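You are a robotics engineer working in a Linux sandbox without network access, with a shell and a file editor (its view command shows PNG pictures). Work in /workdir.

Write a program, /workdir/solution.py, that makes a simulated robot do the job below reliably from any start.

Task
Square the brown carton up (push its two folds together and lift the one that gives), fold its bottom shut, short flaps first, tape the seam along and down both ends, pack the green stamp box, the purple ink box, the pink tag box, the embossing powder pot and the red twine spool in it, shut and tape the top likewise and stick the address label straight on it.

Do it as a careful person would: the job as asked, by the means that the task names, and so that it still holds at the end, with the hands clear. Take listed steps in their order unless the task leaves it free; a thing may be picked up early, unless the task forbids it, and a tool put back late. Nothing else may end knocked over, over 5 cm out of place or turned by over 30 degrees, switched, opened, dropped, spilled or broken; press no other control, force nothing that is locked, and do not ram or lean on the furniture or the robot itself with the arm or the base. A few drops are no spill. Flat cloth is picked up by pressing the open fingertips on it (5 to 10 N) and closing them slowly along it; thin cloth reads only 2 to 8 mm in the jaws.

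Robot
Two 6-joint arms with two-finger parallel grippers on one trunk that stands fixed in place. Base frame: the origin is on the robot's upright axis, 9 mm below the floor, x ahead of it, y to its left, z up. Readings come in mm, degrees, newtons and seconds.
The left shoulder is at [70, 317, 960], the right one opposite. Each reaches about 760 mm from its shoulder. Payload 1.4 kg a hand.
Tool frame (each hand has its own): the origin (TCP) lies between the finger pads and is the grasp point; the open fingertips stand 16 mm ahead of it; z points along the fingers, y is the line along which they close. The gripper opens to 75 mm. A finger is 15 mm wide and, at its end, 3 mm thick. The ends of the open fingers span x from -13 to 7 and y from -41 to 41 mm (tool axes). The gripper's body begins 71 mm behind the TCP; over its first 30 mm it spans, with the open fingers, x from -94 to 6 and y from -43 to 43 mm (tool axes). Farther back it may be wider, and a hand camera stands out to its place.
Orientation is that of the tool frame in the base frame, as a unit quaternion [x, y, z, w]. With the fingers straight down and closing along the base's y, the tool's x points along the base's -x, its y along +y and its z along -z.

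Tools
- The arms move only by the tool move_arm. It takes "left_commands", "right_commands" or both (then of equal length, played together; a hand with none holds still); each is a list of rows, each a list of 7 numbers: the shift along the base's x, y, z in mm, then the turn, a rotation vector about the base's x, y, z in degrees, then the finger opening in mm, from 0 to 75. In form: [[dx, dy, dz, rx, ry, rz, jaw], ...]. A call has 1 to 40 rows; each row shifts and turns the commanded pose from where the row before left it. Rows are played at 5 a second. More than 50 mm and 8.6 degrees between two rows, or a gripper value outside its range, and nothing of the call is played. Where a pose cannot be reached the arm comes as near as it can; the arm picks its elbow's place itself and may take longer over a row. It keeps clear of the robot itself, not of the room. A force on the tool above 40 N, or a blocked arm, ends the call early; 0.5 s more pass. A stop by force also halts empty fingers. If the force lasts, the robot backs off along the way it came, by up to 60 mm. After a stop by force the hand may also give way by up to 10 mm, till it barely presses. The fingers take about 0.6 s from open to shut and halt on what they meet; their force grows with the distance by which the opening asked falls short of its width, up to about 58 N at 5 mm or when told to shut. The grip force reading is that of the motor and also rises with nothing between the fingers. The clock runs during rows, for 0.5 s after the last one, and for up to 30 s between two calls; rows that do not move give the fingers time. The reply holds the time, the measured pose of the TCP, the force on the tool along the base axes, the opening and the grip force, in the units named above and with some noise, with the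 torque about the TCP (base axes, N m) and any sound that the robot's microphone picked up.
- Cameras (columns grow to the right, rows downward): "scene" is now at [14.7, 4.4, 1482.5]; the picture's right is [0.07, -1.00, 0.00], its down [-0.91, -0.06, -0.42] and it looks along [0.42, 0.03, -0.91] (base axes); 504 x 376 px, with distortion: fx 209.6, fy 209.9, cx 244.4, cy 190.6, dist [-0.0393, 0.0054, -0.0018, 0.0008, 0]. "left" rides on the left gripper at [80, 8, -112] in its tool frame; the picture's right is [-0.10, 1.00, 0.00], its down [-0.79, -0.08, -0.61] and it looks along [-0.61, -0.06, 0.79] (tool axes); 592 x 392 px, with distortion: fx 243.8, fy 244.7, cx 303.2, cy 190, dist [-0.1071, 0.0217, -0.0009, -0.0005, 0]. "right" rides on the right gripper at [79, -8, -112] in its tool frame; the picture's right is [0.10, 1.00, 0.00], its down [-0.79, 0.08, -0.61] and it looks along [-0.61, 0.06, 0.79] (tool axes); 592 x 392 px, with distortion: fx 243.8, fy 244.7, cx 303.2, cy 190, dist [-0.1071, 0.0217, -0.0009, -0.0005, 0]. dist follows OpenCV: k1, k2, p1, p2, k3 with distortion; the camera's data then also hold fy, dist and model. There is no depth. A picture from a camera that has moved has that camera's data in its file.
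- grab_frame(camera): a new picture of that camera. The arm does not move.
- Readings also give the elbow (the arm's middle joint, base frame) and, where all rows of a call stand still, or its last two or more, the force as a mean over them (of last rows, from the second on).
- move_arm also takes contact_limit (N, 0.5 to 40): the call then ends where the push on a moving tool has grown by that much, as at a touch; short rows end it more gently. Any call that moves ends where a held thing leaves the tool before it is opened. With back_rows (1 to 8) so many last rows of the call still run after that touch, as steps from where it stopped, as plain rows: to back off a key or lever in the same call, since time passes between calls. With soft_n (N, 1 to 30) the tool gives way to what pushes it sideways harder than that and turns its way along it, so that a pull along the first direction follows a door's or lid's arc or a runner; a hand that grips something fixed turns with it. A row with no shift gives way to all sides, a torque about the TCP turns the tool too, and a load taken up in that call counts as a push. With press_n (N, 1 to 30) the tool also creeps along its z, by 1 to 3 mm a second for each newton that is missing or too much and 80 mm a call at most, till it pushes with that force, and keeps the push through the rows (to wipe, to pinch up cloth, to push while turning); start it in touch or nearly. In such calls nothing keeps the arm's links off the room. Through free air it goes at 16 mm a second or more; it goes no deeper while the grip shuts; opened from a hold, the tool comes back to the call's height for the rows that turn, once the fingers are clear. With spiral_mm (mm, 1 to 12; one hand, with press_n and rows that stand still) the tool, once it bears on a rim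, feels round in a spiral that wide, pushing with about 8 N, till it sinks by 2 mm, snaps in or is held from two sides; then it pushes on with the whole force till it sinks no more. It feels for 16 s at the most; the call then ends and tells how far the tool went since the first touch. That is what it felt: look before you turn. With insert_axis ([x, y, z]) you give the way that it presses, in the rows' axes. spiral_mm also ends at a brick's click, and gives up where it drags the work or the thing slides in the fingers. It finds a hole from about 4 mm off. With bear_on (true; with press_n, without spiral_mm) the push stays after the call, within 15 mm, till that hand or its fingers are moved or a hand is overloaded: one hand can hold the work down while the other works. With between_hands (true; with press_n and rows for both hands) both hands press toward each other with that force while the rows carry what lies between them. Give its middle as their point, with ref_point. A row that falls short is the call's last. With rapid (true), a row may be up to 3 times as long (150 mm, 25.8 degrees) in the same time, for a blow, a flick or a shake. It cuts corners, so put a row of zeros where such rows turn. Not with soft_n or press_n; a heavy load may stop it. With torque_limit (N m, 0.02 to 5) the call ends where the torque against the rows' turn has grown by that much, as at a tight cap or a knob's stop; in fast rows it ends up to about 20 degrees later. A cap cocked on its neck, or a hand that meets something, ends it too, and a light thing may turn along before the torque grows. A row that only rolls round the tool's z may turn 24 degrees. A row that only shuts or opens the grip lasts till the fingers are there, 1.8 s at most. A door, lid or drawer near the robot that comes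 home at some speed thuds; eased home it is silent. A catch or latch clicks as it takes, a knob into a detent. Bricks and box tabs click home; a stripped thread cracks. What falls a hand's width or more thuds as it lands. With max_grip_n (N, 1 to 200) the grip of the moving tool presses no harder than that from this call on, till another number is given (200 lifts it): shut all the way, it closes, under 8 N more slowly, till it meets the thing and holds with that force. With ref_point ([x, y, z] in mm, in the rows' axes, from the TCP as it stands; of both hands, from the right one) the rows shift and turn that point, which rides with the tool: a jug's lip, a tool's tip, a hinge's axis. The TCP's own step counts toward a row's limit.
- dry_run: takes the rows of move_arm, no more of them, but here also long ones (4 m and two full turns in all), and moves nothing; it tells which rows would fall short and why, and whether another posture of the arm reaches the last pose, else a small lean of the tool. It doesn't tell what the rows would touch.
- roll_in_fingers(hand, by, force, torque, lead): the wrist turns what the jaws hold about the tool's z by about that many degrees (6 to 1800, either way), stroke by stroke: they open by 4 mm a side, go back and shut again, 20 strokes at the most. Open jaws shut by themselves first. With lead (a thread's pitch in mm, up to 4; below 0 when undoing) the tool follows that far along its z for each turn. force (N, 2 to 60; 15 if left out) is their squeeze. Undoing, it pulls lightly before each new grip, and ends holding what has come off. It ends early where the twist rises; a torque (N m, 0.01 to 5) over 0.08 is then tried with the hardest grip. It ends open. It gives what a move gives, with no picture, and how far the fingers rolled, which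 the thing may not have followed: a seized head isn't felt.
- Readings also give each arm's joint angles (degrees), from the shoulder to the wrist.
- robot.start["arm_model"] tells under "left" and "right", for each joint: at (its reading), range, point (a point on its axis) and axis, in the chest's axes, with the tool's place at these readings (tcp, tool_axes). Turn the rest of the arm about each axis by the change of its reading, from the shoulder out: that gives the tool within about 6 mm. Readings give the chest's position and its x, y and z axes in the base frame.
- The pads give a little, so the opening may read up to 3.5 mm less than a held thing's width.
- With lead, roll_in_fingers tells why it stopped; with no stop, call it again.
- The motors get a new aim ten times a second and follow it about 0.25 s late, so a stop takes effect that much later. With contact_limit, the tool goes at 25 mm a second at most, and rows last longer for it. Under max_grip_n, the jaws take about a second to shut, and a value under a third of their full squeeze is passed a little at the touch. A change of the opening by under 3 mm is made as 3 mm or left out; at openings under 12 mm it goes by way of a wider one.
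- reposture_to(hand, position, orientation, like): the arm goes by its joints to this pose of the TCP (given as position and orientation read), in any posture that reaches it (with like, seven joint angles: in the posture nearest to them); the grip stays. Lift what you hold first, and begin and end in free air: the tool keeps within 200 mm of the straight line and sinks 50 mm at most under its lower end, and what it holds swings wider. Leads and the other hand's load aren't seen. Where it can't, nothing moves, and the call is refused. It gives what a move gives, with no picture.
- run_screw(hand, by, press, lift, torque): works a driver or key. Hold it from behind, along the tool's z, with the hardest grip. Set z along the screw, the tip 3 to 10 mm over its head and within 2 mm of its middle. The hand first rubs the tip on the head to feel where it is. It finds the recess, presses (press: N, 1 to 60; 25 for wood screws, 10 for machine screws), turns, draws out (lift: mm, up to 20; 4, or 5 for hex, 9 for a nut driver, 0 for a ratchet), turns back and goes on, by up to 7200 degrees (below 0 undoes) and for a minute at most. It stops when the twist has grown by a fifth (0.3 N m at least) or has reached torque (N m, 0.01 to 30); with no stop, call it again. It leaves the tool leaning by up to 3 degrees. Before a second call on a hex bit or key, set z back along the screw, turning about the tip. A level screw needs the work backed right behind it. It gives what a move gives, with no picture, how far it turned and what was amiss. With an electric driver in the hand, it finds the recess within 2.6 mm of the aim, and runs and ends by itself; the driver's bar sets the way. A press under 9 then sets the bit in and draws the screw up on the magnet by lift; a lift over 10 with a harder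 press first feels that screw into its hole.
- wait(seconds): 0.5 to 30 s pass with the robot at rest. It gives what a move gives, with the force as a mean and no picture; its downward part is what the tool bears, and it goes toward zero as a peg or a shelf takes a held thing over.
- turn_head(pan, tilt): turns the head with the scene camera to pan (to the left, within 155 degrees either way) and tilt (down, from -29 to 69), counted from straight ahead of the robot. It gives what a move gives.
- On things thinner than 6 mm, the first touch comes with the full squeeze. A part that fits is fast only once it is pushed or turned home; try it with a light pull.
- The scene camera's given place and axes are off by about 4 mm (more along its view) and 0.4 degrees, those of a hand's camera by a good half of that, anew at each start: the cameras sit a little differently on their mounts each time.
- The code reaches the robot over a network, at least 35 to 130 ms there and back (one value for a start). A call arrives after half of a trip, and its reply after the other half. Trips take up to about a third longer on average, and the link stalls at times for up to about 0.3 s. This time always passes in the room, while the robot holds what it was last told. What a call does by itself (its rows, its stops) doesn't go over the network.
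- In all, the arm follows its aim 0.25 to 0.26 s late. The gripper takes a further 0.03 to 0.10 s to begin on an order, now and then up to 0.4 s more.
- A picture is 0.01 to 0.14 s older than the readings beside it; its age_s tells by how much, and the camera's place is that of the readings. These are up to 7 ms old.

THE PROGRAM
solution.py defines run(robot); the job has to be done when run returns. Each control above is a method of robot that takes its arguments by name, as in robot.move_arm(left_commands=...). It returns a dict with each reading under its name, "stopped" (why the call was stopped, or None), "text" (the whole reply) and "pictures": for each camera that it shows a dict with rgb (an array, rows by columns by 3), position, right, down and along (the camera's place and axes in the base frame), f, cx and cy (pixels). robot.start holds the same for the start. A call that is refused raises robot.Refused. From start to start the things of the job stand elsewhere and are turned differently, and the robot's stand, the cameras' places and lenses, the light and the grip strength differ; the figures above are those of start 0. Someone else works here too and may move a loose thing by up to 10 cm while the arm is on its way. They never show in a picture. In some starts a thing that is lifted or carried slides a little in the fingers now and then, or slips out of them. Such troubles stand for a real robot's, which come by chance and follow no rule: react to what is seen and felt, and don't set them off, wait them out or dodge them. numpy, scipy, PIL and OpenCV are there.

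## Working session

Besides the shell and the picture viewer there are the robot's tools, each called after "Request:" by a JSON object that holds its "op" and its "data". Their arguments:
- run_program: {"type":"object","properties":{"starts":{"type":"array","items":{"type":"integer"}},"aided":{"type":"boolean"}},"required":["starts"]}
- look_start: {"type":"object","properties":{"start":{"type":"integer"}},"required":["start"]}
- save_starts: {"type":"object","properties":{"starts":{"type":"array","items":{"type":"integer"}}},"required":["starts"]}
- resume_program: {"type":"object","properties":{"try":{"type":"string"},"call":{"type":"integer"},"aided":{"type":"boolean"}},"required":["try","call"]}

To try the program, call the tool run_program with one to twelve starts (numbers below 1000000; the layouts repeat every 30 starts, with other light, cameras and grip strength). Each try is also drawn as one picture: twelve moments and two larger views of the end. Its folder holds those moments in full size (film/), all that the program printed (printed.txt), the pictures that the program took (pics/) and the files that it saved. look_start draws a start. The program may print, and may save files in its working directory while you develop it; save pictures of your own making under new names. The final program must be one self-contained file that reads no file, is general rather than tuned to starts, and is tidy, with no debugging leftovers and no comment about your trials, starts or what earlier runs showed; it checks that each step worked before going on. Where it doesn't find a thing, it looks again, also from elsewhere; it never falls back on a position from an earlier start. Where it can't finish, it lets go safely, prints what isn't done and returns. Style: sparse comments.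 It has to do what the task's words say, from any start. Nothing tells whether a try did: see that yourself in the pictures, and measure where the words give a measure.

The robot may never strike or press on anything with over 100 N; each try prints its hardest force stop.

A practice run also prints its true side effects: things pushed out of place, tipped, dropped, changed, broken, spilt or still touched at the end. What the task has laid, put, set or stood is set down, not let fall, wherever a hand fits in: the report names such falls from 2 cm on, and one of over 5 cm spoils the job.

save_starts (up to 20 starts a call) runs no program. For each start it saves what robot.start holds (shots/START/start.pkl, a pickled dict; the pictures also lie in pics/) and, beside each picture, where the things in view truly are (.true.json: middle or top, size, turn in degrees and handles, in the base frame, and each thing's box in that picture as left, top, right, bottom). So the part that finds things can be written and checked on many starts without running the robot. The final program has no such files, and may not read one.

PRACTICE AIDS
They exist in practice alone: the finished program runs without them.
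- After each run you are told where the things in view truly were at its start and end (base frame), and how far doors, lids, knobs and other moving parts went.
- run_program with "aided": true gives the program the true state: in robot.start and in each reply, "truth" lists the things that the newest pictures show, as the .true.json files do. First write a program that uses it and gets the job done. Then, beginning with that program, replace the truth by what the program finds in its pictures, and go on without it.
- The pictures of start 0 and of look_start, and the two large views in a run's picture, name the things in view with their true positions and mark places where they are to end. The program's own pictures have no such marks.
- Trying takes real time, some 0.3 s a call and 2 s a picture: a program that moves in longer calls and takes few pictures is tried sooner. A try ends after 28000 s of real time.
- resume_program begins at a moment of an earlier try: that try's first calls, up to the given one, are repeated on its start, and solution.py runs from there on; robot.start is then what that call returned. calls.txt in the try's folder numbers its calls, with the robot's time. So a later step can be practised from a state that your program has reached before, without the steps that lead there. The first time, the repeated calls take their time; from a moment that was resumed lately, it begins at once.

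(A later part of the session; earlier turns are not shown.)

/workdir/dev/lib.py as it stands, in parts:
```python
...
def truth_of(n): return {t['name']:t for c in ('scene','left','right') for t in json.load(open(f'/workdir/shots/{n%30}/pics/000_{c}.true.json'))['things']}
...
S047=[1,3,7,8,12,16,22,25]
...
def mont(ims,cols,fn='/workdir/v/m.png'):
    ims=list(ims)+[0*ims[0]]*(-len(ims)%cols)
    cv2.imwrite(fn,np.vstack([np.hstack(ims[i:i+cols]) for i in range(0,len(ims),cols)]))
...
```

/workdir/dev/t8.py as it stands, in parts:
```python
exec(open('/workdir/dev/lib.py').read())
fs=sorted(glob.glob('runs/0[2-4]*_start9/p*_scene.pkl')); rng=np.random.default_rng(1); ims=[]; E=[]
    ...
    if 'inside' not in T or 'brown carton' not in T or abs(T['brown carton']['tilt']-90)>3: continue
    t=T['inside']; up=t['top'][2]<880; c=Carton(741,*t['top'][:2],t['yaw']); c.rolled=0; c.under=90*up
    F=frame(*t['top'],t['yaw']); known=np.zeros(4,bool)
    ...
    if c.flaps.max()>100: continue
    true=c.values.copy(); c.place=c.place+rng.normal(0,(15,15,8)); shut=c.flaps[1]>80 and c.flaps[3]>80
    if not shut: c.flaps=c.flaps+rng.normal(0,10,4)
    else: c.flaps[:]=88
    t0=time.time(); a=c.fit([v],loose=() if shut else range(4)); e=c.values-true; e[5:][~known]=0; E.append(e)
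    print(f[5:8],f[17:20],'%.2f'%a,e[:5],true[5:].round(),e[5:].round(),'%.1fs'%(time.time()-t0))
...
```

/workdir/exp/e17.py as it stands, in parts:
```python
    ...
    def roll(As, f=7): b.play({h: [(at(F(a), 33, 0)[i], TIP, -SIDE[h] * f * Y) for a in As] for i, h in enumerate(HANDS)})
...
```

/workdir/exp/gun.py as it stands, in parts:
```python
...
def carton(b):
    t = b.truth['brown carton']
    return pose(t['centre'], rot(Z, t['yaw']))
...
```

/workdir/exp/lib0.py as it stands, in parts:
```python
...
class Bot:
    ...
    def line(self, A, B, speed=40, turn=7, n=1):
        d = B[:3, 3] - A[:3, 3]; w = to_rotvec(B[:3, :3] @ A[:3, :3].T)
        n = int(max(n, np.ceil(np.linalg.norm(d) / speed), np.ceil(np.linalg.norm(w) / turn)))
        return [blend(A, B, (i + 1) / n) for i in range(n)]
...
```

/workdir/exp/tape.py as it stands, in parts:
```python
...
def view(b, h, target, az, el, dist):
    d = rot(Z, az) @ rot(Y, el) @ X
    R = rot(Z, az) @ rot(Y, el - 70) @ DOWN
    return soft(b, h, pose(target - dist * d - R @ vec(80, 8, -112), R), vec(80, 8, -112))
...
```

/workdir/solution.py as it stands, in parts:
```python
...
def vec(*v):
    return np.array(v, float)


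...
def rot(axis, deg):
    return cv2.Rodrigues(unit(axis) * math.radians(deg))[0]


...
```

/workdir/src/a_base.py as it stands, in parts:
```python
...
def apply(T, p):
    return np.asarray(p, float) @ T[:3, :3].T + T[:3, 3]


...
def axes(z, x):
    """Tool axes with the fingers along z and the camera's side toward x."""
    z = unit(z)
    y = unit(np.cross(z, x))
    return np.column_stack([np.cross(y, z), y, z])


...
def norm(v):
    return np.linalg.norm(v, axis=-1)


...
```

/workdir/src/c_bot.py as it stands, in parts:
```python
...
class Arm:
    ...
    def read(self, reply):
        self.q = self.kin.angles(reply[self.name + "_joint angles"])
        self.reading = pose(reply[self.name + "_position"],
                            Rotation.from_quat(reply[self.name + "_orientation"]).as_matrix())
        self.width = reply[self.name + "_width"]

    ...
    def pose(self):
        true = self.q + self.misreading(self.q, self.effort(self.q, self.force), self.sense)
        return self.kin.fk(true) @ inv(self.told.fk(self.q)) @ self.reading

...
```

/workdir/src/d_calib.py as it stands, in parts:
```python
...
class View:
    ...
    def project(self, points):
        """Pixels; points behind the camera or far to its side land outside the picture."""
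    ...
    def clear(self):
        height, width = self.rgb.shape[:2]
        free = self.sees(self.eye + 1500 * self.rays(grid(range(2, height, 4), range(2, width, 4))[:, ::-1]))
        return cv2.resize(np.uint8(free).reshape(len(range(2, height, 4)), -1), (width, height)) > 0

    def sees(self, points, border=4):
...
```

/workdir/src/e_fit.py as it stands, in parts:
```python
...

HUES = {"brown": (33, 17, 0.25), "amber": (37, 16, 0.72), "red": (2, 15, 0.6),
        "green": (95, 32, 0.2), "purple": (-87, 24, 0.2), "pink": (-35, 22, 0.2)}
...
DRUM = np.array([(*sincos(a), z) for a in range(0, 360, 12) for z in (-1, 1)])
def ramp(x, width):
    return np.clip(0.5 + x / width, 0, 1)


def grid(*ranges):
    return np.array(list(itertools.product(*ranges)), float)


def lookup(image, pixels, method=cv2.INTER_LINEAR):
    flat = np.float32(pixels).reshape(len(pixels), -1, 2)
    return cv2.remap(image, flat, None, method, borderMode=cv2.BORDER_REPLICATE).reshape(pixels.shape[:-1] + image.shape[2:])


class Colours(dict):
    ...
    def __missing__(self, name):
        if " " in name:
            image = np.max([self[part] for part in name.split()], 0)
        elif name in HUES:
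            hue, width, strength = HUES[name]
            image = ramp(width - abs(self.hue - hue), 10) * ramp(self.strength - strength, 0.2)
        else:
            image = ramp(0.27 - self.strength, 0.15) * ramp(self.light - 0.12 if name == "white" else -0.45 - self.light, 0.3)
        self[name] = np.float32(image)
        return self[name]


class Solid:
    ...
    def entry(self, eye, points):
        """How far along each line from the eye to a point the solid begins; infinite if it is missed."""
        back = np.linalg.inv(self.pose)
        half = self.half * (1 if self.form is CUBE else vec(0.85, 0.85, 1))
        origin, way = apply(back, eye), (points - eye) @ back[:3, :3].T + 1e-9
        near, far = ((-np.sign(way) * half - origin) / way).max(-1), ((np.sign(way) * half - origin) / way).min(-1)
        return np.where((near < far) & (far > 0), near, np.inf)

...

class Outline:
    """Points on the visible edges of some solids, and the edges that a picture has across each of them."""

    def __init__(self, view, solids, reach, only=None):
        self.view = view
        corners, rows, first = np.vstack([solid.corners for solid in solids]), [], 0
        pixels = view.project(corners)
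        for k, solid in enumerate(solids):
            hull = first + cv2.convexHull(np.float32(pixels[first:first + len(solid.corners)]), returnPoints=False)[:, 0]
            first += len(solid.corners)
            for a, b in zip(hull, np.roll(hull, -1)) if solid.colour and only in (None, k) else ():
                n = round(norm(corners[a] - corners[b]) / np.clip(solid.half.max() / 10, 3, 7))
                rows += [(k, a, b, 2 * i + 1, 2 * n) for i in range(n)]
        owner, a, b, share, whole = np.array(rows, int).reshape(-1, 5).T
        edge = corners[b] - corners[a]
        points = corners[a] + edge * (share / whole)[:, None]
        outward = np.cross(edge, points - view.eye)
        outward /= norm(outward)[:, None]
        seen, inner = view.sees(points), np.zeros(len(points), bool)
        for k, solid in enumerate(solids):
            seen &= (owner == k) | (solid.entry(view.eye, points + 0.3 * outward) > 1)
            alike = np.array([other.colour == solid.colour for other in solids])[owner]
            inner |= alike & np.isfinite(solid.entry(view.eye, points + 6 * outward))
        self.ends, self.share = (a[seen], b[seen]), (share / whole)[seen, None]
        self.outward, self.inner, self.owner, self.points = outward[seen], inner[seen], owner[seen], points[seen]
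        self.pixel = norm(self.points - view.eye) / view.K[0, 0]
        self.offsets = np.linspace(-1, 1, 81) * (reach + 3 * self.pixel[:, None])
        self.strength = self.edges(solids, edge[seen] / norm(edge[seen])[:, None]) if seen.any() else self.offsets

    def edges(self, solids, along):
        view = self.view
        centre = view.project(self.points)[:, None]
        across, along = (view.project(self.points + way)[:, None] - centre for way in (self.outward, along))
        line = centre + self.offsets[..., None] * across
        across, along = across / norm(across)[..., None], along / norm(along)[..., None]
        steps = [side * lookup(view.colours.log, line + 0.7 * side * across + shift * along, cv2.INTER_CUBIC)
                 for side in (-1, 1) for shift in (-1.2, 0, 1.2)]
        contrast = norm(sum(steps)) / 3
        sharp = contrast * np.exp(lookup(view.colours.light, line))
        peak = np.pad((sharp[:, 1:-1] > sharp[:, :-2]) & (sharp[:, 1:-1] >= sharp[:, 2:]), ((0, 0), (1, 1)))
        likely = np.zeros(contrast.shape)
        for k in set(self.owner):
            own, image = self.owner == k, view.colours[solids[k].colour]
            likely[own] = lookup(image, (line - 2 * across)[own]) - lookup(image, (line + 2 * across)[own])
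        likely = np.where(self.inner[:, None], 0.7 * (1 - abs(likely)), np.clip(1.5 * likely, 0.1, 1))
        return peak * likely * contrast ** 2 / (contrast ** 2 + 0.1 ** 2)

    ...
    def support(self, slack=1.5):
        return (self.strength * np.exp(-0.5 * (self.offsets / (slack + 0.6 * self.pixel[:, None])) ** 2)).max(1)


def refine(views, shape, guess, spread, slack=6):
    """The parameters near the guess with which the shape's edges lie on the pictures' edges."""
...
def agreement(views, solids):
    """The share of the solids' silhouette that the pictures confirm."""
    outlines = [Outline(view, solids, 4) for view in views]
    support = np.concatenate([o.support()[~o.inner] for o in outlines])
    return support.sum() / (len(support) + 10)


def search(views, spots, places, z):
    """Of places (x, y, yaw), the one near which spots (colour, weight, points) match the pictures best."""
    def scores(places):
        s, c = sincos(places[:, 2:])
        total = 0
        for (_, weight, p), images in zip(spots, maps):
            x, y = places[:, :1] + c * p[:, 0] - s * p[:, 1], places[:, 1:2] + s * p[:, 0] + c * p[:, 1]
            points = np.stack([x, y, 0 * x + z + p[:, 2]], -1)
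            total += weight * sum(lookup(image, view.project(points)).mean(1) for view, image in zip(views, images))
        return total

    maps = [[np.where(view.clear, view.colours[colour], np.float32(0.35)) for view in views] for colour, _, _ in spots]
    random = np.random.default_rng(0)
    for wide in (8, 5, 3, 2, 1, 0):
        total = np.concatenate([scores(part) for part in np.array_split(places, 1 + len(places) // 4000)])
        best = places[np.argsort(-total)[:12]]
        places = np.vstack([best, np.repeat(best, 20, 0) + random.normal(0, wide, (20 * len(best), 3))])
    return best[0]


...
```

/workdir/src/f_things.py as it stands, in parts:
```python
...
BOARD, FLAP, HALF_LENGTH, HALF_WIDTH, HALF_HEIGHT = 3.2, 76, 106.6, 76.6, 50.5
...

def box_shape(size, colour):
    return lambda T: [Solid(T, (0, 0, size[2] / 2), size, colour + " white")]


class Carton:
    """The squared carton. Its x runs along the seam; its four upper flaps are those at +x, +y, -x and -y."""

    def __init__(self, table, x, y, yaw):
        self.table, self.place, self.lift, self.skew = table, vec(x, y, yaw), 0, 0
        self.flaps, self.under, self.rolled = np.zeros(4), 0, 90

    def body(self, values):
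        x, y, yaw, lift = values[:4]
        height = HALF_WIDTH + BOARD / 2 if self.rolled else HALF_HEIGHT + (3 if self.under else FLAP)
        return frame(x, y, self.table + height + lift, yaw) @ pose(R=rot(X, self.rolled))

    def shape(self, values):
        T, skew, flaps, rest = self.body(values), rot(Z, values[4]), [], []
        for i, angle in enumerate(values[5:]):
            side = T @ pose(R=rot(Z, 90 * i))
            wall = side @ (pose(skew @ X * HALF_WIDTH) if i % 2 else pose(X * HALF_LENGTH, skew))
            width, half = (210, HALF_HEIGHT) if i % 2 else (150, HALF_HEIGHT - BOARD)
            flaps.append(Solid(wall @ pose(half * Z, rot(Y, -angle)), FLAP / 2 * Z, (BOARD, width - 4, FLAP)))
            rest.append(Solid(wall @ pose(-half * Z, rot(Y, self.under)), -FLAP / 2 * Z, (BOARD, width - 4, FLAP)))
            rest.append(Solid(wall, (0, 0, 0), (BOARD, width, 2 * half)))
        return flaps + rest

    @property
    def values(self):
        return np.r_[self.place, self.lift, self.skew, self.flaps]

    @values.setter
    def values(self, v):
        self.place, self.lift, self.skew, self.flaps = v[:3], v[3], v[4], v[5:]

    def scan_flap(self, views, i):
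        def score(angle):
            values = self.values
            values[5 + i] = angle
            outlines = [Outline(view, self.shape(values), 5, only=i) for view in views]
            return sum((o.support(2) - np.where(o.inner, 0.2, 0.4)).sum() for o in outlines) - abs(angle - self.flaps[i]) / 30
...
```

View /workdir/v/m.png

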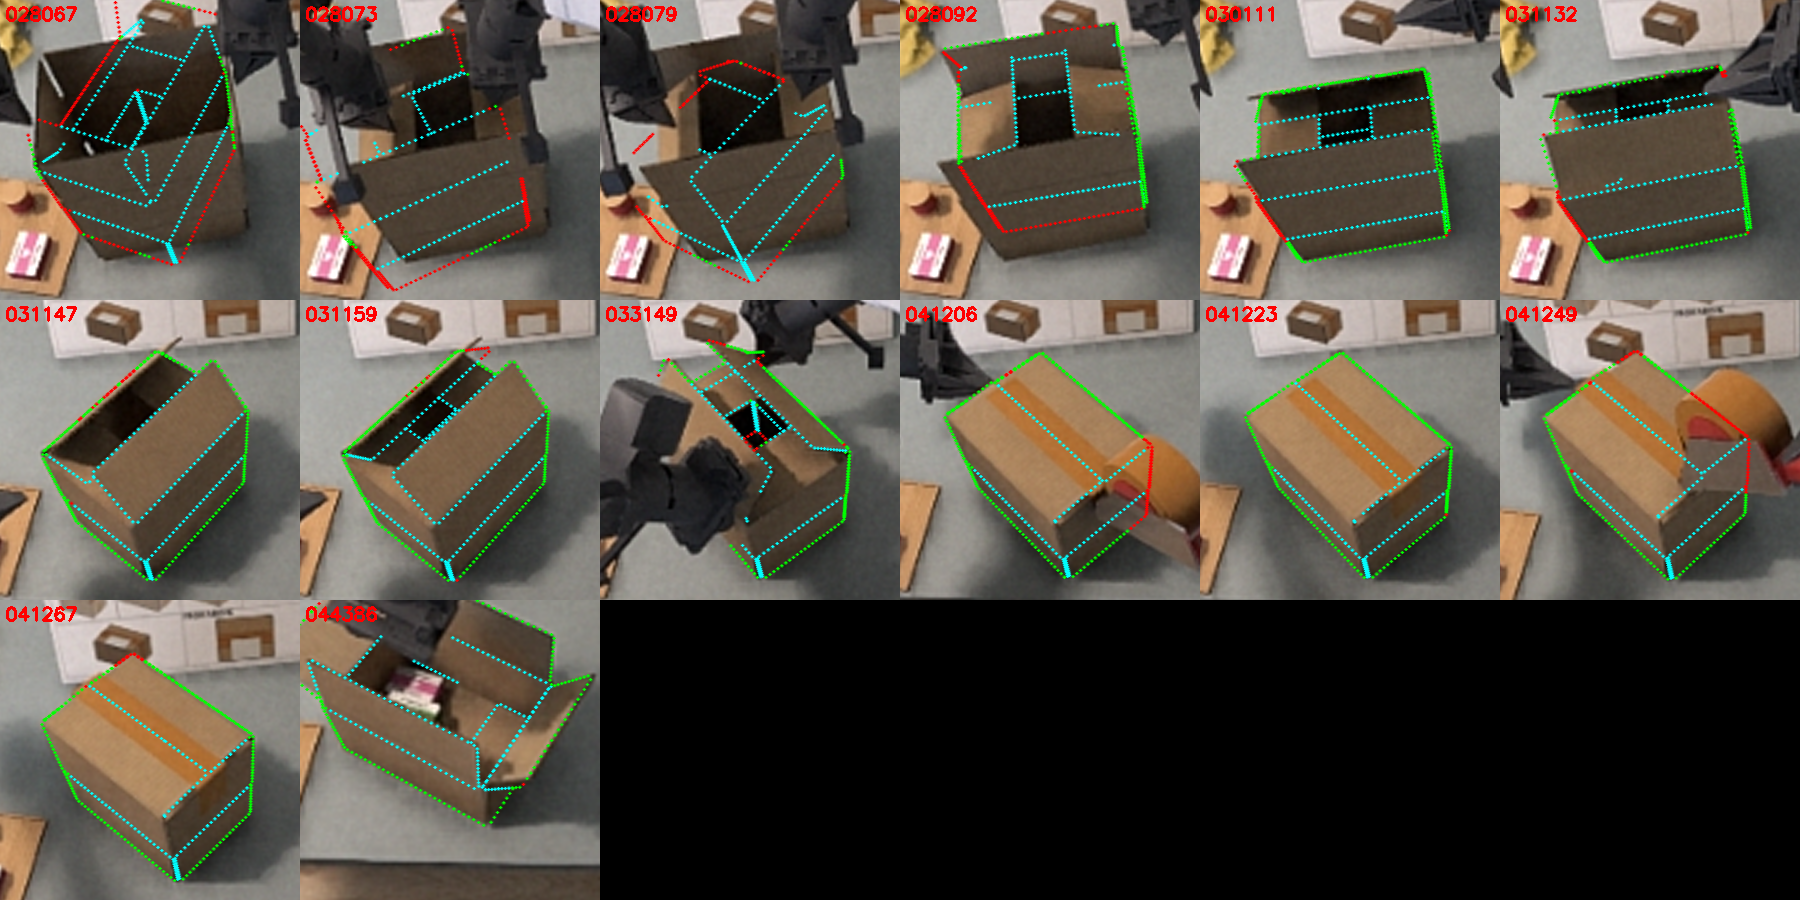

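```bash
cd /workdir && python3 - <<'EOF'
p='/workdir/src/e_fit.py'; s=open(p).read()
a=s.index("class Outline"); b=s.index("    def edges(self")
s=s[:a]+'''class Outline:
    """Points on the visible edges of some solids, and the edges that a picture has across each of them."""

    def __init__(self, view, solids, reach=None, only=None):
        self.view = view
        corners, rows, first = np.vstack([solid.corners for solid in solids]), [], 0
        local = (corners - view.eye) @ axes(corners.mean(0) - view.eye, X + Y)
        flat = np.float32(500 * local[:, :2] / np.maximum(local[:, 2:], 1))
        for k, solid in enumerate(solids):
            hull = first + cv2.convexHull(flat[first:first + len(solid.corners)], returnPoints=False)[:, 0]
            first += len(solid.corners)
            for a, b in zip(hull, np.roll(hull, -1)) if solid.colour and only in (None, k) else ():
                n = round(norm(corners[a] - corners[b]) / np.clip(solid.half.max() / 10, 3, 7))
                rows += [(k, a, b, 2 * i + 1, 2 * n) for i in range(n)]
        owner, a, b, share, whole = np.array(rows, int).reshape(-1, 5).T
        edge = corners[b] - corners[a]
        points = corners[a] + edge * (share / whole)[:, None]
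        outward = np.cross(edge, points - view.eye)
        outward /= norm(outward)[:, None]
        inner = np.zeros(len(points), bool)
        seen = view.sees(points) if reach else ~inner
        for k, solid in enumerate(solids):
            seen &= (owner == k) | (solid.entry(view.eye, points + 0.3 * outward) > 1)
            alike = np.array([other.colour == solid.colour for other in solids])[owner]
            inner |= alike & np.isfinite(solid.entry(view.eye, points + 6 * outward))
        self.ends, self.share = (a[seen], b[seen]), (share / whole)[seen, None]
        self.outward, self.inner, self.owner, self.points = outward[seen], inner[seen], owner[seen], points[seen]
        if reach:
            self.pixel = norm(self.points - view.eye) / view.K[0, 0]
            self.offsets = np.linspace(-1, 1, 81) * (reach + 3 * self.pixel[:, None])
            self.strength = self.edges(solids, edge[seen] / norm(edge[seen])[:, None]) if seen.any() else self.offsets

'''+s[b:]
s=s[:s.index("def search(")]+'''class Thing:
    """Something whose place is kept as values (x, y, z, yaw and more) and found again in pictures."""

    def __init__(self, name, parts, values, step, period=360):
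        self.name, self.parts, self.values, self.step, self.period = name, parts, vec(*values), step, period
        self.spread = vec(10, 10, 2, 6 if period else 0)

    def shape(self, values):
        return self.parts(frame(*values[:4]))

    @property
    def frame(self):
        return frame(*self.values[:4])

    @property
    def solids(self):
        return self.shape(self.values)

    def moved(self, x, y, yaw):
        return self.values + np.pad([x, y, 0, yaw], (0, len(self.values) - 4))

    def contrast(self, view, solids, shifts):
        """For each shift, how much more the solids' colours show just inside their silhouette than just outside."""
        outline, total = Outline(view, solids), 0
        chosen = np.flatnonzero(~outline.inner)
        chosen = chosen[::1 + len(chosen) // 70]
        colours = np.array([solids[k].colour for k in outline.owner[chosen]])
        for colour in set(colours):
            own = chosen[colours == colour]
            image = np.where(view.clear, view.colours[colour], np.float32(np.nan))
            inside, outside = (lookup(image, view.project(shifts[:, None] + outline.points[own] + d * outline.outward[own]))
                               for d in (-0.7 * self.step, 0.7 * self.step))
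            total = total + np.nan_to_num(inside * (1 - 0.7 * outside), nan=0.25).sum(1)
        return total / max(len(chosen), 1)

    def candidates(self, views, reach, turn):
        steps = self.step * np.arange(-(reach // self.step), reach // self.step + 1)
        shifts = grid(steps, steps, [0])
        radius = max(norm(solid.corners[:, :2] - self.values[:2]).max() for solid in self.solids)
        turn = min(turn, self.period / 2)
        yaws = np.linspace(-turn, turn, 1 + 2 * math.ceil(turn * radius / (90 * self.step)))
        scores = np.array([sum(self.contrast(view, self.shape(self.moved(0, 0, yaw)), shifts) for view in views) for yaw in yaws])
        for _ in range(3):
            i, j = np.unravel_index(scores.argmax(), scores.shape)
            yield self.moved(*shifts[j, :2], yaws[i])
            scores[max(i - 1, 0):i + 2, norm(shifts - shifts[j]) < 1.5 * self.step] = -1

    def fit(self, views, reach=110, turn=40, need=0.45):
        """Looks for it near where it was; False, and nothing changed, if the pictures don't show it."""
        fits = [refine(views, self.shape, guess, self.spread, self.step / 2) for guess in self.candidates(views, reach, turn)]
        self.score, best = max((agreement(views, self.shape(values)), i) for i, values in enumerate(fits))
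        if self.score > need:
            self.values = fits[best]
        return self.score > need


'''
s=s.replace('"brown": (33, 17, 0.25)','"brown": (33, 20, 0.19)').replace("ramp(self.strength - strength, 0.2)","ramp(self.strength - strength, 0.14)")
s=s.replace("cv2.BORDER_REPLICATE).reshape","cv2.BORDER_REPLICATE).reshape")
open(p,'w').write(s)
p='/workdir/src/d_calib.py'; s=open(p).read()
s=s.replace("return cv2.resize(np.uint8(free).reshape(len(range(2, height, 4)), -1), (width, height)) > 0","return cv2.resize(np.uint8(free).reshape(len(range(2, height, 4)), -1), (width, height)) > 0")
open(p,'w').write(s)
p='/workdir/src/f_things.py'; s=open(p).read()
s=s[:s.index("def box_shape")]+'''def box_shape(size, colour):
    length, width, height = size
    return lambda T: [Solid(T, height / 2 * Z, size, colour + " white"), Solid(T, height * Z, (length, 0.38 * width, 0.3), colour)]


def pot_shape(T):
    return [Solid(T, 14 * Z, (40, 40, 28), "amber dark", DRUM), Solid(T, 33 * Z, (41, 41, 10), "grey", DRUM)]


def spool_shape(T):
    return [Solid(T, 20 * Z, (37, 37, 34), "red", DRUM)] + [Solid(T, z * Z, (40, 40, 3), None, DRUM) for z in (1.5, 38.5)]


class Carton(Thing):
    """The squared carton. Its x runs along the seam; its upper flaps are those at +x, +y, -x and -y."""

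    def __init__(self, place):
        super().__init__("carton", None, (*place, 0, 0, 0, 0, 0), 12, 180)
        self.lying, self.bottom_shut = True, False

    def shape(self, values):
        height = HALF_WIDTH + BOARD / 2 if self.lying else HALF_HEIGHT + (3 if self.bottom_shut else FLAP)
        T, skew = frame(*values[:4]) @ pose(height * Z, rot(X, -90 * self.lying)), rot(Z, values[4])
        flaps, rest = [], []
        for i, angle in enumerate(values[5:]):
            wall = T @ pose(R=rot(Z, 90 * i)) @ (pose(skew @ X * HALF_WIDTH) if i % 2 else pose(X * HALF_LENGTH, skew))
            width, half = (210, HALF_HEIGHT) if i % 2 else (150, HALF_HEIGHT - BOARD)
            size = BOARD, width - 4, FLAP
            flaps.append(Solid(wall @ pose(half * Z, rot(Y, -angle)), FLAP / 2 * Z, size))
            rest.append(Solid(wall @ pose(-half * Z, rot(Y, 90 * self.bottom_shut)), -FLAP / 2 * Z, size))
            rest.append(Solid(wall, (0, 0, 0), (BOARD, width, 2 * half)))
        return flaps + rest

    @property
    def flaps(self):
        return self.values[5:]

    def scan_flap(self, views, i):
        def score(angle):
            solids = self.shape(np.where(np.arange(9) == 5 + i, angle, self.values))
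            outlines = [Outline(view, solids, 5, only=i) for view in views]
            return sum((o.support(2) - np.where(o.inner, 0.2, 0.35)).sum() for o in outlines) - abs(angle - self.flaps[i]) / 8

        self.flaps[i] = max(np.arange(-70, 96, 5), key=score)

    def fit(self, views, reach=110, turn=40, need=0.45, loose=range(4)):
        self.spread = np.r_[10, 10, 1, 6, 1.5 if self.bottom_shut else 5, [10 if i in loose else 1.5 for i in range(4)]]
        before = self.values
        if super().fit(views, reach, turn, 0.6 * need):
            for i in loose:
                self.scan_flap(views, i)
            self.values = refine(views, self.shape, self.values, self.spread, 3)
            self.score = agreement(views, self.solids)
        if self.score <= need:
            self.values = before
        return self.score > need


'''
open(p,'w').write(s)
p='/workdir/src/e_fit.py'; s=open(p).read()
s=s.replace('''ramp(self.light - 0.12 if name == "white" else -0.45 - self.light, 0.3)''','''ramp({"white": self.light - 0.12, "dark": -0.45 - self.light, "grey": 1}[name], 0.3)''')
open(p,'w').write(s)
p='/workdir/dev/t8.py'; s=open(p).read()
s=s.replace("c=Carton(741,*t['top'][:2],t['yaw']); c.rolled=0; c.under=90*up","c=Carton((*t['top'][:2],741,t['yaw'])); c.lying=False; c.bottom_shut=up").replace("c.place=c.place+rng.normal(0,(15,15,8))","c.values=c.moved(*rng.normal(0,(25,25,12)))").replace("a=c.fit([v],loose=() if shut else range(4));","c.fit([v],need=.2,loose=() if shut else range(4)); a=c.score;").replace("[::3]","[::2]")
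open(p,'w').write(s)
EOF
time OMP_NUM_THREADS=1 python3 dev/t8.py | tr -s ' '
```

```text
Traceback (most recent call last):
  File "/workdir/dev/t8.py", line 14, in <module>
    if not shut: c.flaps=c.flaps+rng.normal(0,10,4)
                 ^^^^^^^
AttributeError: property 'flaps' of 'Carton' object has no setter

real	0m0.395s
user	0m0.358s
sys	0m0.034s
```

```bash
cd /workdir && sed -i 's/c.flaps=c.flaps+/c.flaps[:]=c.flaps+/' dev/t8.py; time OMP_NUM_THREADS=1 python3 dev/t8.py | tr -s ' '
```

```text
028 067 0.62 [ 6.8 -2. 0.6 -0.2 -3.5] [-0. 0. -0. 0.] [ 8. 3. 2. -4.] 0.9s
028 071 0.63 [ 6.3 -4.9 0.4 0.3 -5.2] [15. 0. 16. 0.] [-1. 2. 0. -4.] 0.8s
028 075 0.63 [ 7.3 -5. 0.5 -0.7 -4.1] [34. -1. 36. -2.] [-0. 2. -2. -4.] 0.8s
028 079 0.59 [ 5.7 -2.6 0.4 -0.4 -3.1] [53. -1. 53. -2.] [-4. 2. -2. -3.] 0.7s
028 083 0.58 [ 6.4 -2.7 0.5 -0.3 -2.9] [66. -1. 66. -1.] [-5. 2. 14. -4.] 0.6s
028 087 0.63 [ 5.6 -3.7 0.3 -0.8 -3.5] [79. -1. 84. 1.] [ 0. 1. -6. -3.] 0.6s
028 092 0.69 [ 5.3 -3.2 -0.3 -0.5 -2.6] [71. -1. 75. 1.] [-1. -0. -1. -2.] 0.8s
030 109 0.68 [ 4.6 -3. -0.3 -1.5 -2.3] [94. 45. 95. 1.] [-7. 4. -1. -1.] 0.7s
030 125 0.66 [ 5.8 -1.6 0.7 -1.1 -1. ] [87. 40. 85. 23.] [-7. 17. -5. -4.] 0.8s
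031 132 0.66 [ 6.1 -1.7 0.3 -0.7 -1.3] [87. 40. 87. 44.] [-6. 22. -8. -9.] 0.8s
031 141 0.64 [ 5.5 -1. -0.9 0.1 -1. ] [87. 40. 87. 44.] [-2. 6. 2. -0.] 0.8s
031 149 0.64 [ 5.5 -0.8 -1. 0.3 -1.1] [87. 40. 87. 44.] [-2. 6. -1. -0.] 0.8s
031 159 0.64 [ 5.1 -1.2 -0.9 0.2 -1. ] [87. 40. 87. 44.] [-2. 5. 2. 1.] 0.8s
033 147 0.82 [ 4.9 0.9 -0.1 -0.6 -0.4] [87. 40. 87. 44.] [ -2. -1. -28. -1.] 0.8s
033 152 0.70 [ 7.4 1.1 -0.7 -0.1 -1.4] [87. 40. 87. 44.] [-0. -4. 3. -1.] 0.8s
041 206 0.60 [ 6.2 0.2 -0.6 -0.5 -1.3] [90. 86. 90. 87.] [-1. 2. -2. 1.] 0.4s
041 222 0.73 [ 6.7 0.5 -1.5 -0.9 -0.7] [90. 86. 90. 87.] [-1. 2. -2. 1.] 0.4s
041 230 0.79 [ 6.6 -0.6 -0.9 -0.5 0.1] [90. 86. 90. 87.] [-1. 1. -1. 2.] 0.4s
041 249 0.53 [11.6 1.5 1. -0.8 1.1] [90. 87. 90. 87.] [-1. 1. 0. 1.] 0.4s
041 258 0.50 [15.2 4.1 1.4 -1.3 -4.6] [90. 86. 90. 87.] [-2. 2. 0. 2.] 0.4s
041 268 0.69 [ 6.3 -0.3 -0.2 -0.3 -0.7] [90. 86. 90. 87.] [-2. 0. 0. 1.] 0.4s
044 351 0.53 [ 4. 0.4 0.6 -0.1 1.2] [-85. 1. -92. 1.] [74. 3. 30. -8.] 0.8s
[ 6.1 -1.1 0.1 -0.5 -1.3 -1.5 1.9 -1.2 -1. ] [ 2.4 2.1 0.7 0.5 1.7 16. 5.4 9.6 3. ]
real	0m15.685s
user	0m15.542s
sys	0m0.116s
```

```bash
cd /workdir; cat >> dev/lib.py <<'EOF'
def layout(n):
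    T=truth_of(n); zt=[t['foot_top_z'][0] for k,t in T.items() if k in('red tape gun','order goods board','label feeder')][0]; L={'table':zt}
    t=T['brown carton']; L['flat']=vec(*apply(frame(*t['centre'],t['yaw']),(75,0,0))[:2],zt,t['yaw'])
    if 'red tape gun' in T: g=T['red tape gun']; L['gun']=vec(*g['handles'][0],g['yaw'])
    if 'order goods board' in T: t=T['order goods board']; L['tray']=vec(*t['centre'][:2],zt,t['yaw'])
    if 'address label' in T: t=T['address label']; L['label']=vec(*t['centre'],t['yaw']+90)
    for k,t in T.items():
        if k.endswith(('box','pot','spool')): L[k]=vec(*t['centre'][:2],t['foot_top_z'][0],t['yaw'])
    return L
EOF
cat > dev/t9.py <<'EOF'
exec(open('/workdir/dev/lib.py').read())
ims=[]
SH={'flat':flat_shape,'gun':gun_shape,'tray':tray_shape,'label':label_shape}
for n in range(30):
    L=layout(n); im=np.full((240,370,3),255,np.uint8); s=.29
    def px(p): p=np.atleast_2d(p); return np.int32(np.c_[215-s*p[:,1],235-s*p[:,0]])
    for x in (300,400,500,600,700): cv2.line(im,(0,int(235-s*x)),(370,int(235-s*x)),(225,225,225))
    cv2.line(im,(215,0),(215,240),(200,200,200))
    for y in (-300,300): cv2.circle(im,px((60,y))[0],4,(0,0,0),-1); cv2.circle(im,px((60,y))[0],int(490*s),(255,200,200))
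    for k,v in L.items():
        if k=='table': continue
        for so in SH.get(k,box_shape((50,40,30),'green'))(frame(*v)): cv2.polylines(im,[cv2.convexHull(px(so.corners))],True,{'flat':(0,100,160),'gun':(0,0,255)}.get(k,(90,90,90)))
    cv2.rectangle(im,(0,0),(369,239),(0,0,0)); ims.append(cv2.putText(im,str(n),(5,20),0,.6,(0,0,255),2))
mont(ims,5)
EOF
OMP_NUM_THREADS=1 python3 dev/t9.py
```

```text
Traceback (most recent call last):
  File "/workdir/dev/t9.py", line 5, in <module>
    L=layout(n); im=np.full((240,370,3),255,np.uint8); s=.29
  File "<string>", line 47, in layout
KeyError: 'brown carton'
```

View /workdir/v/m.png

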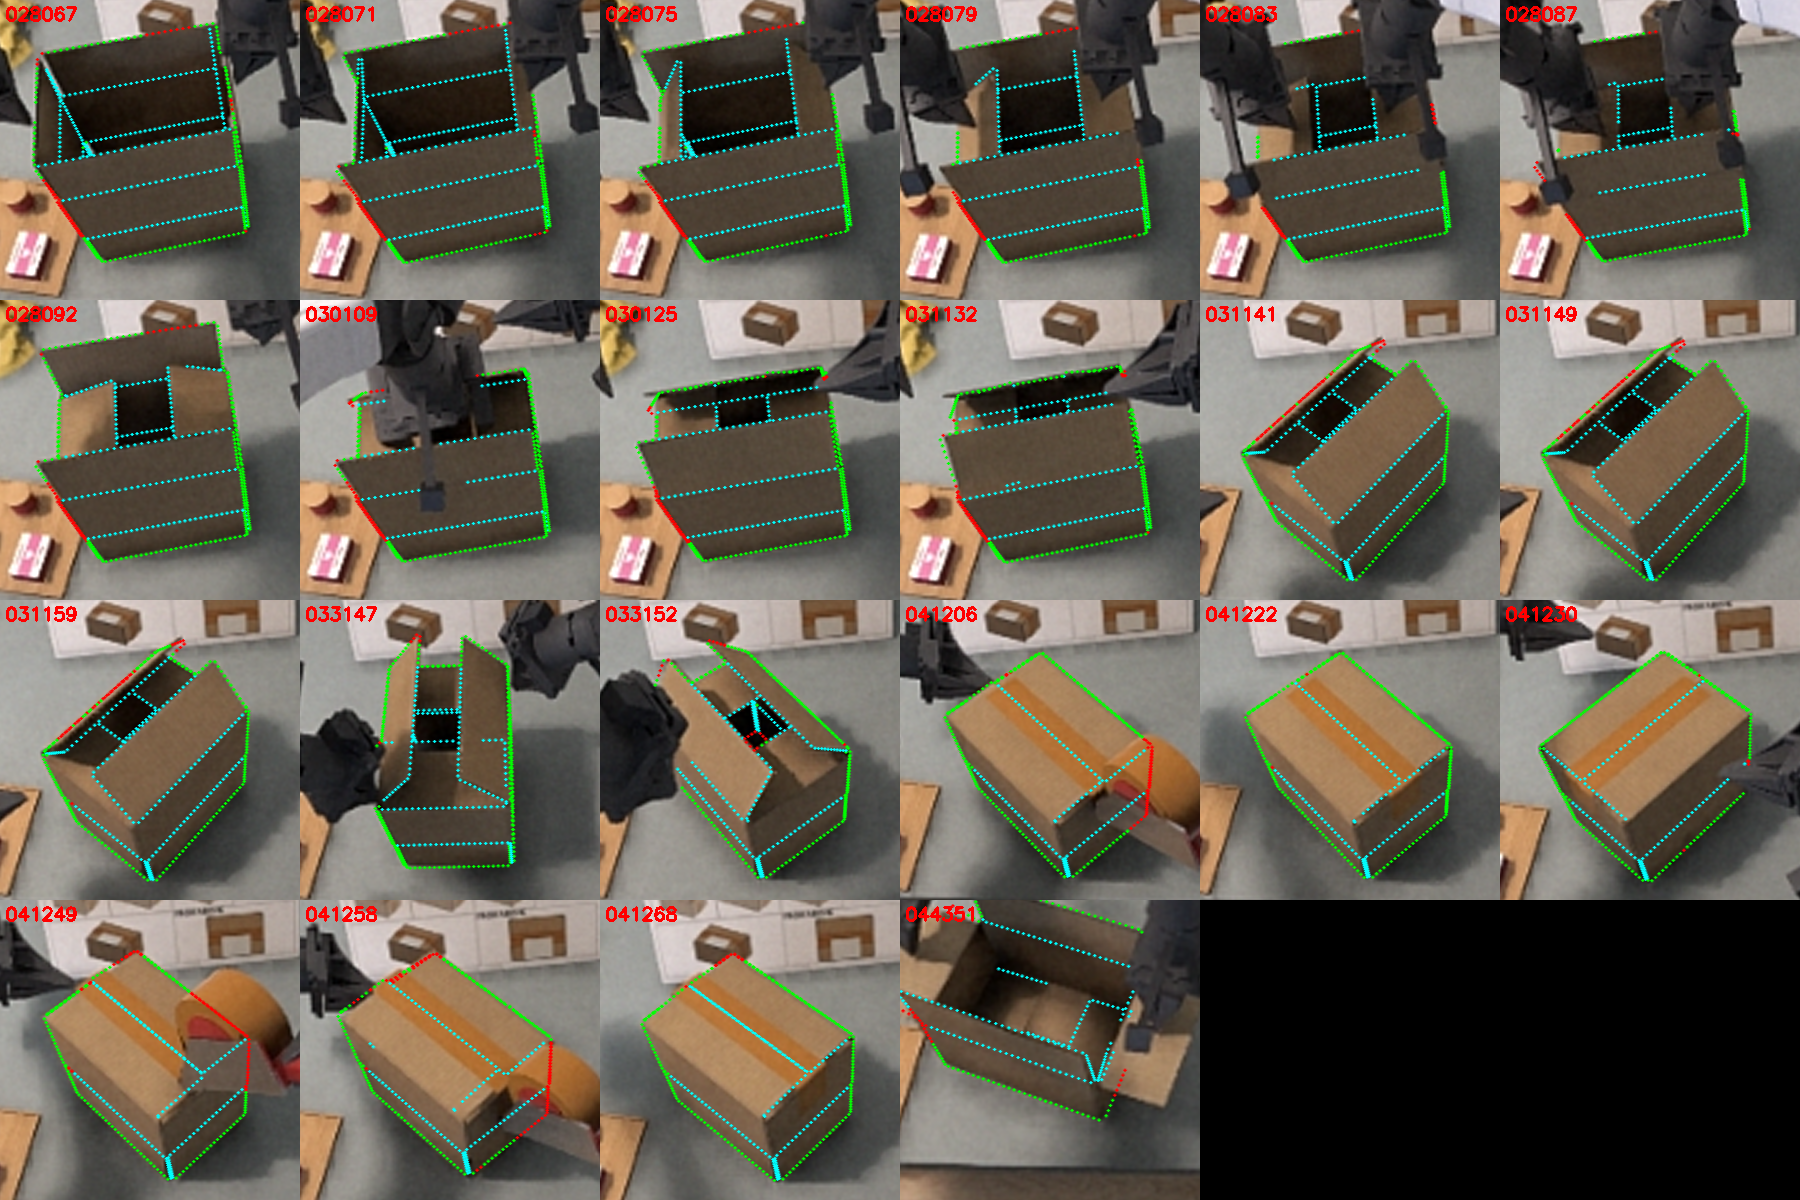

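```bash
cd /workdir && python3 - <<'EOF'
p='/workdir/dev/lib.py'; s=open(p).read()
s=s.replace("""    t=T['brown carton']; L['flat']=vec(*apply(frame(*t['centre'],t['yaw']),(75,0,0))[:2],zt,t['yaw'])""","""    P={'':(0,0),' back bottom flap':(150,-88.5),' left bottom flap':(-30,-85),' back wall':(150,0),' left wall':(-30,0),' back top flap':(150,88.5),' left top flap':(-30,85),' front bottom flap':(0,-88.5),' right bottom flap':(180,-85)}
    a,b=np.array([(complex(*p)-75,complex(*T['brown carton'+k]['centre'][:2])) for k,p in P.items() if 'brown carton'+k in T]).T
    r=((b-b.mean())*(a-a.mean()).conj()).sum(); r/=abs(r); c=b.mean()-r*a.mean(); L['flat']=vec(c.real,c.imag,zt,np.angle(r,deg=True))""")
open(p,'w').write(s)
EOF
OMP_NUM_THREADS=1 python3 dev/t9.py
```

```text
Traceback (most recent call last):
  File "/workdir/dev/t9.py", line 5, in <module>
    L=layout(n); im=np.full((240,370,3),255,np.uint8); s=.29
  File "<string>", line 46, in layout
IndexError: list index out of range
```

View /workdir/v/m.png

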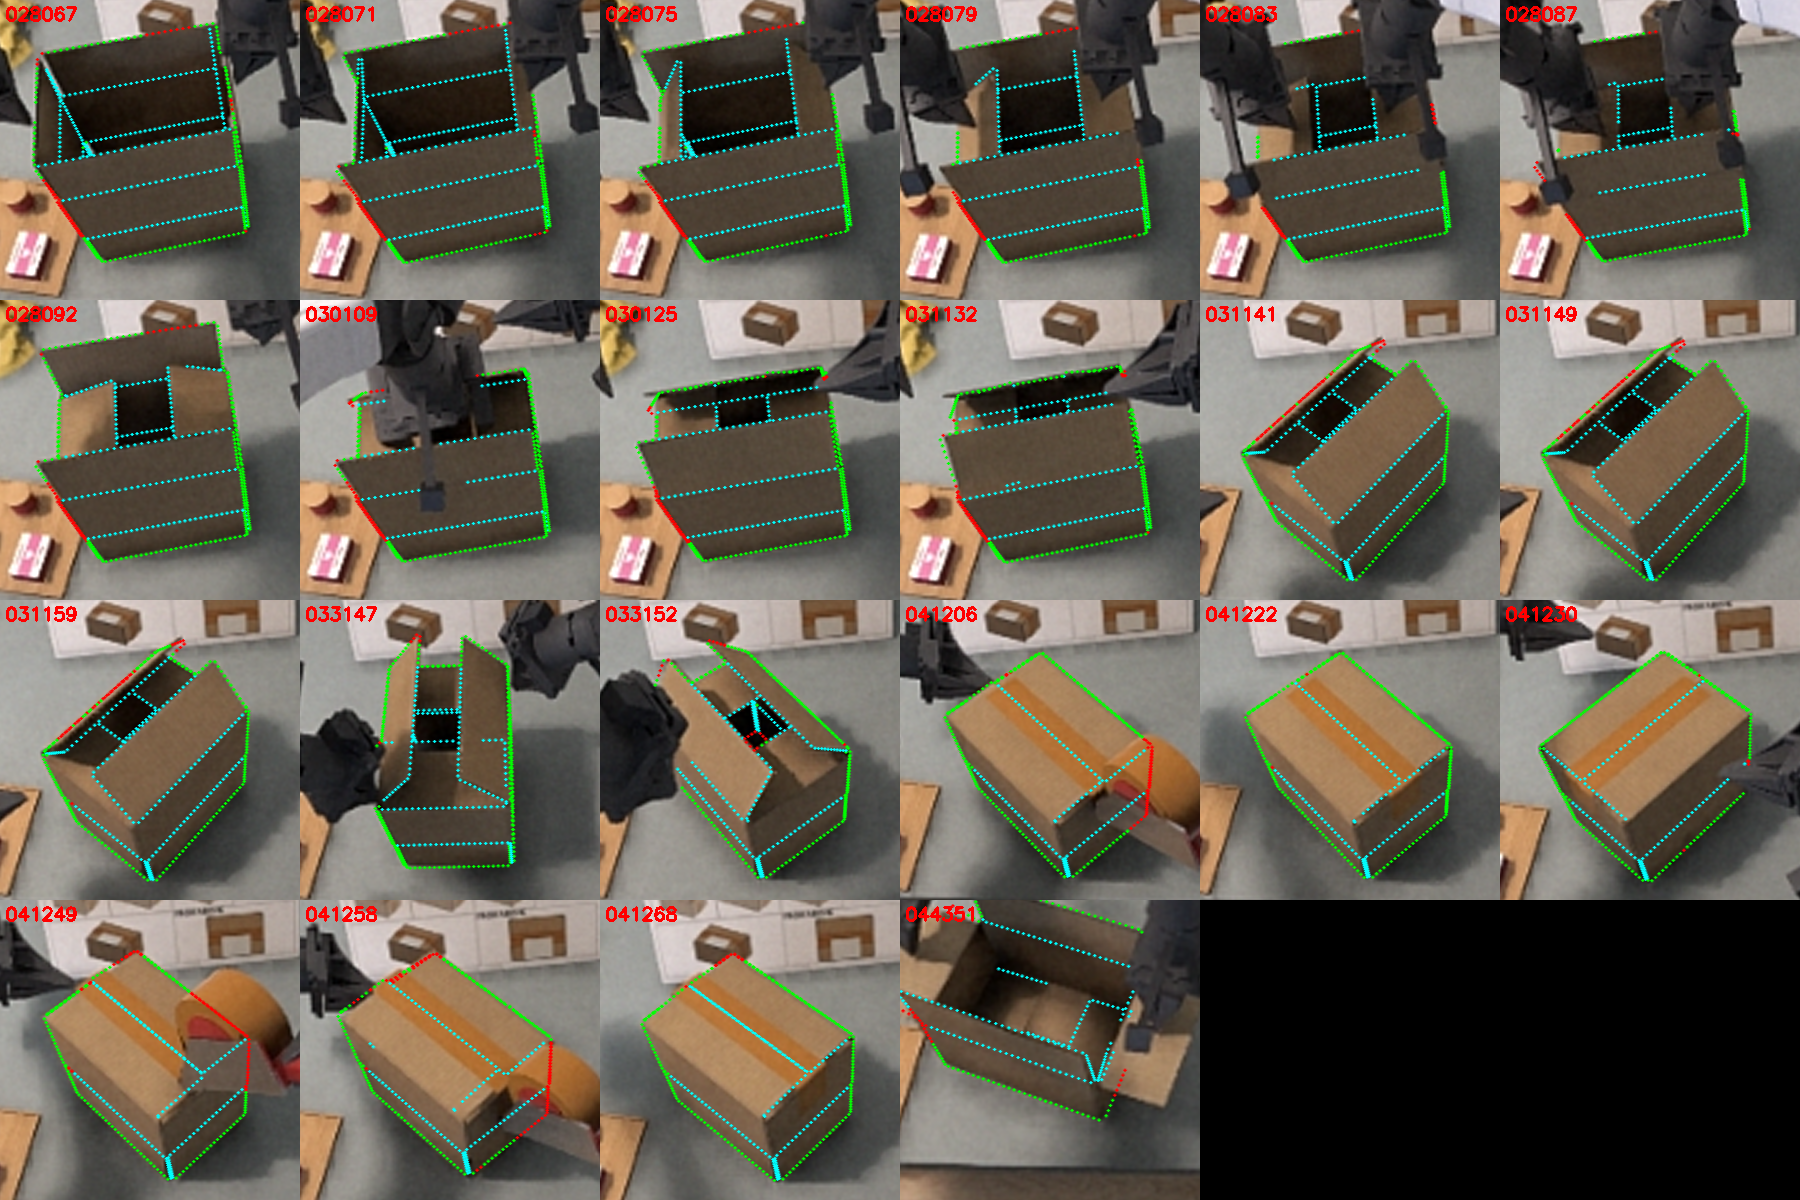

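```bash
cd /workdir && python3 - <<'EOF'
p='/workdir/dev/lib.py'; s=open(p).read()
s=s.replace("zt=[t['foot_top_z'][0] for k,t in T.items() if k in('red tape gun','order goods board','label feeder')][0]","zt=[t['foot_top_z'][0]-6*k.endswith(('box','pot','spool')) for k,t in T.items() if 'foot_top_z' in t and k!='address label'][0]")
s=s.replace("    T=truth_of(n); zt=","    T=truth_of(n)\n    if n in S047: T=dict({t['name']:t for d in pickle.load(open(f'/workdir/runs/047_start{n}/cal.pkl','rb'))[1] for t in d['truth']},**T)\n    zt=")
open(p,'w').write(s)
EOF
OMP_NUM_THREADS=1 python3 dev/t9.py && echo ok
```

```text
ok
```

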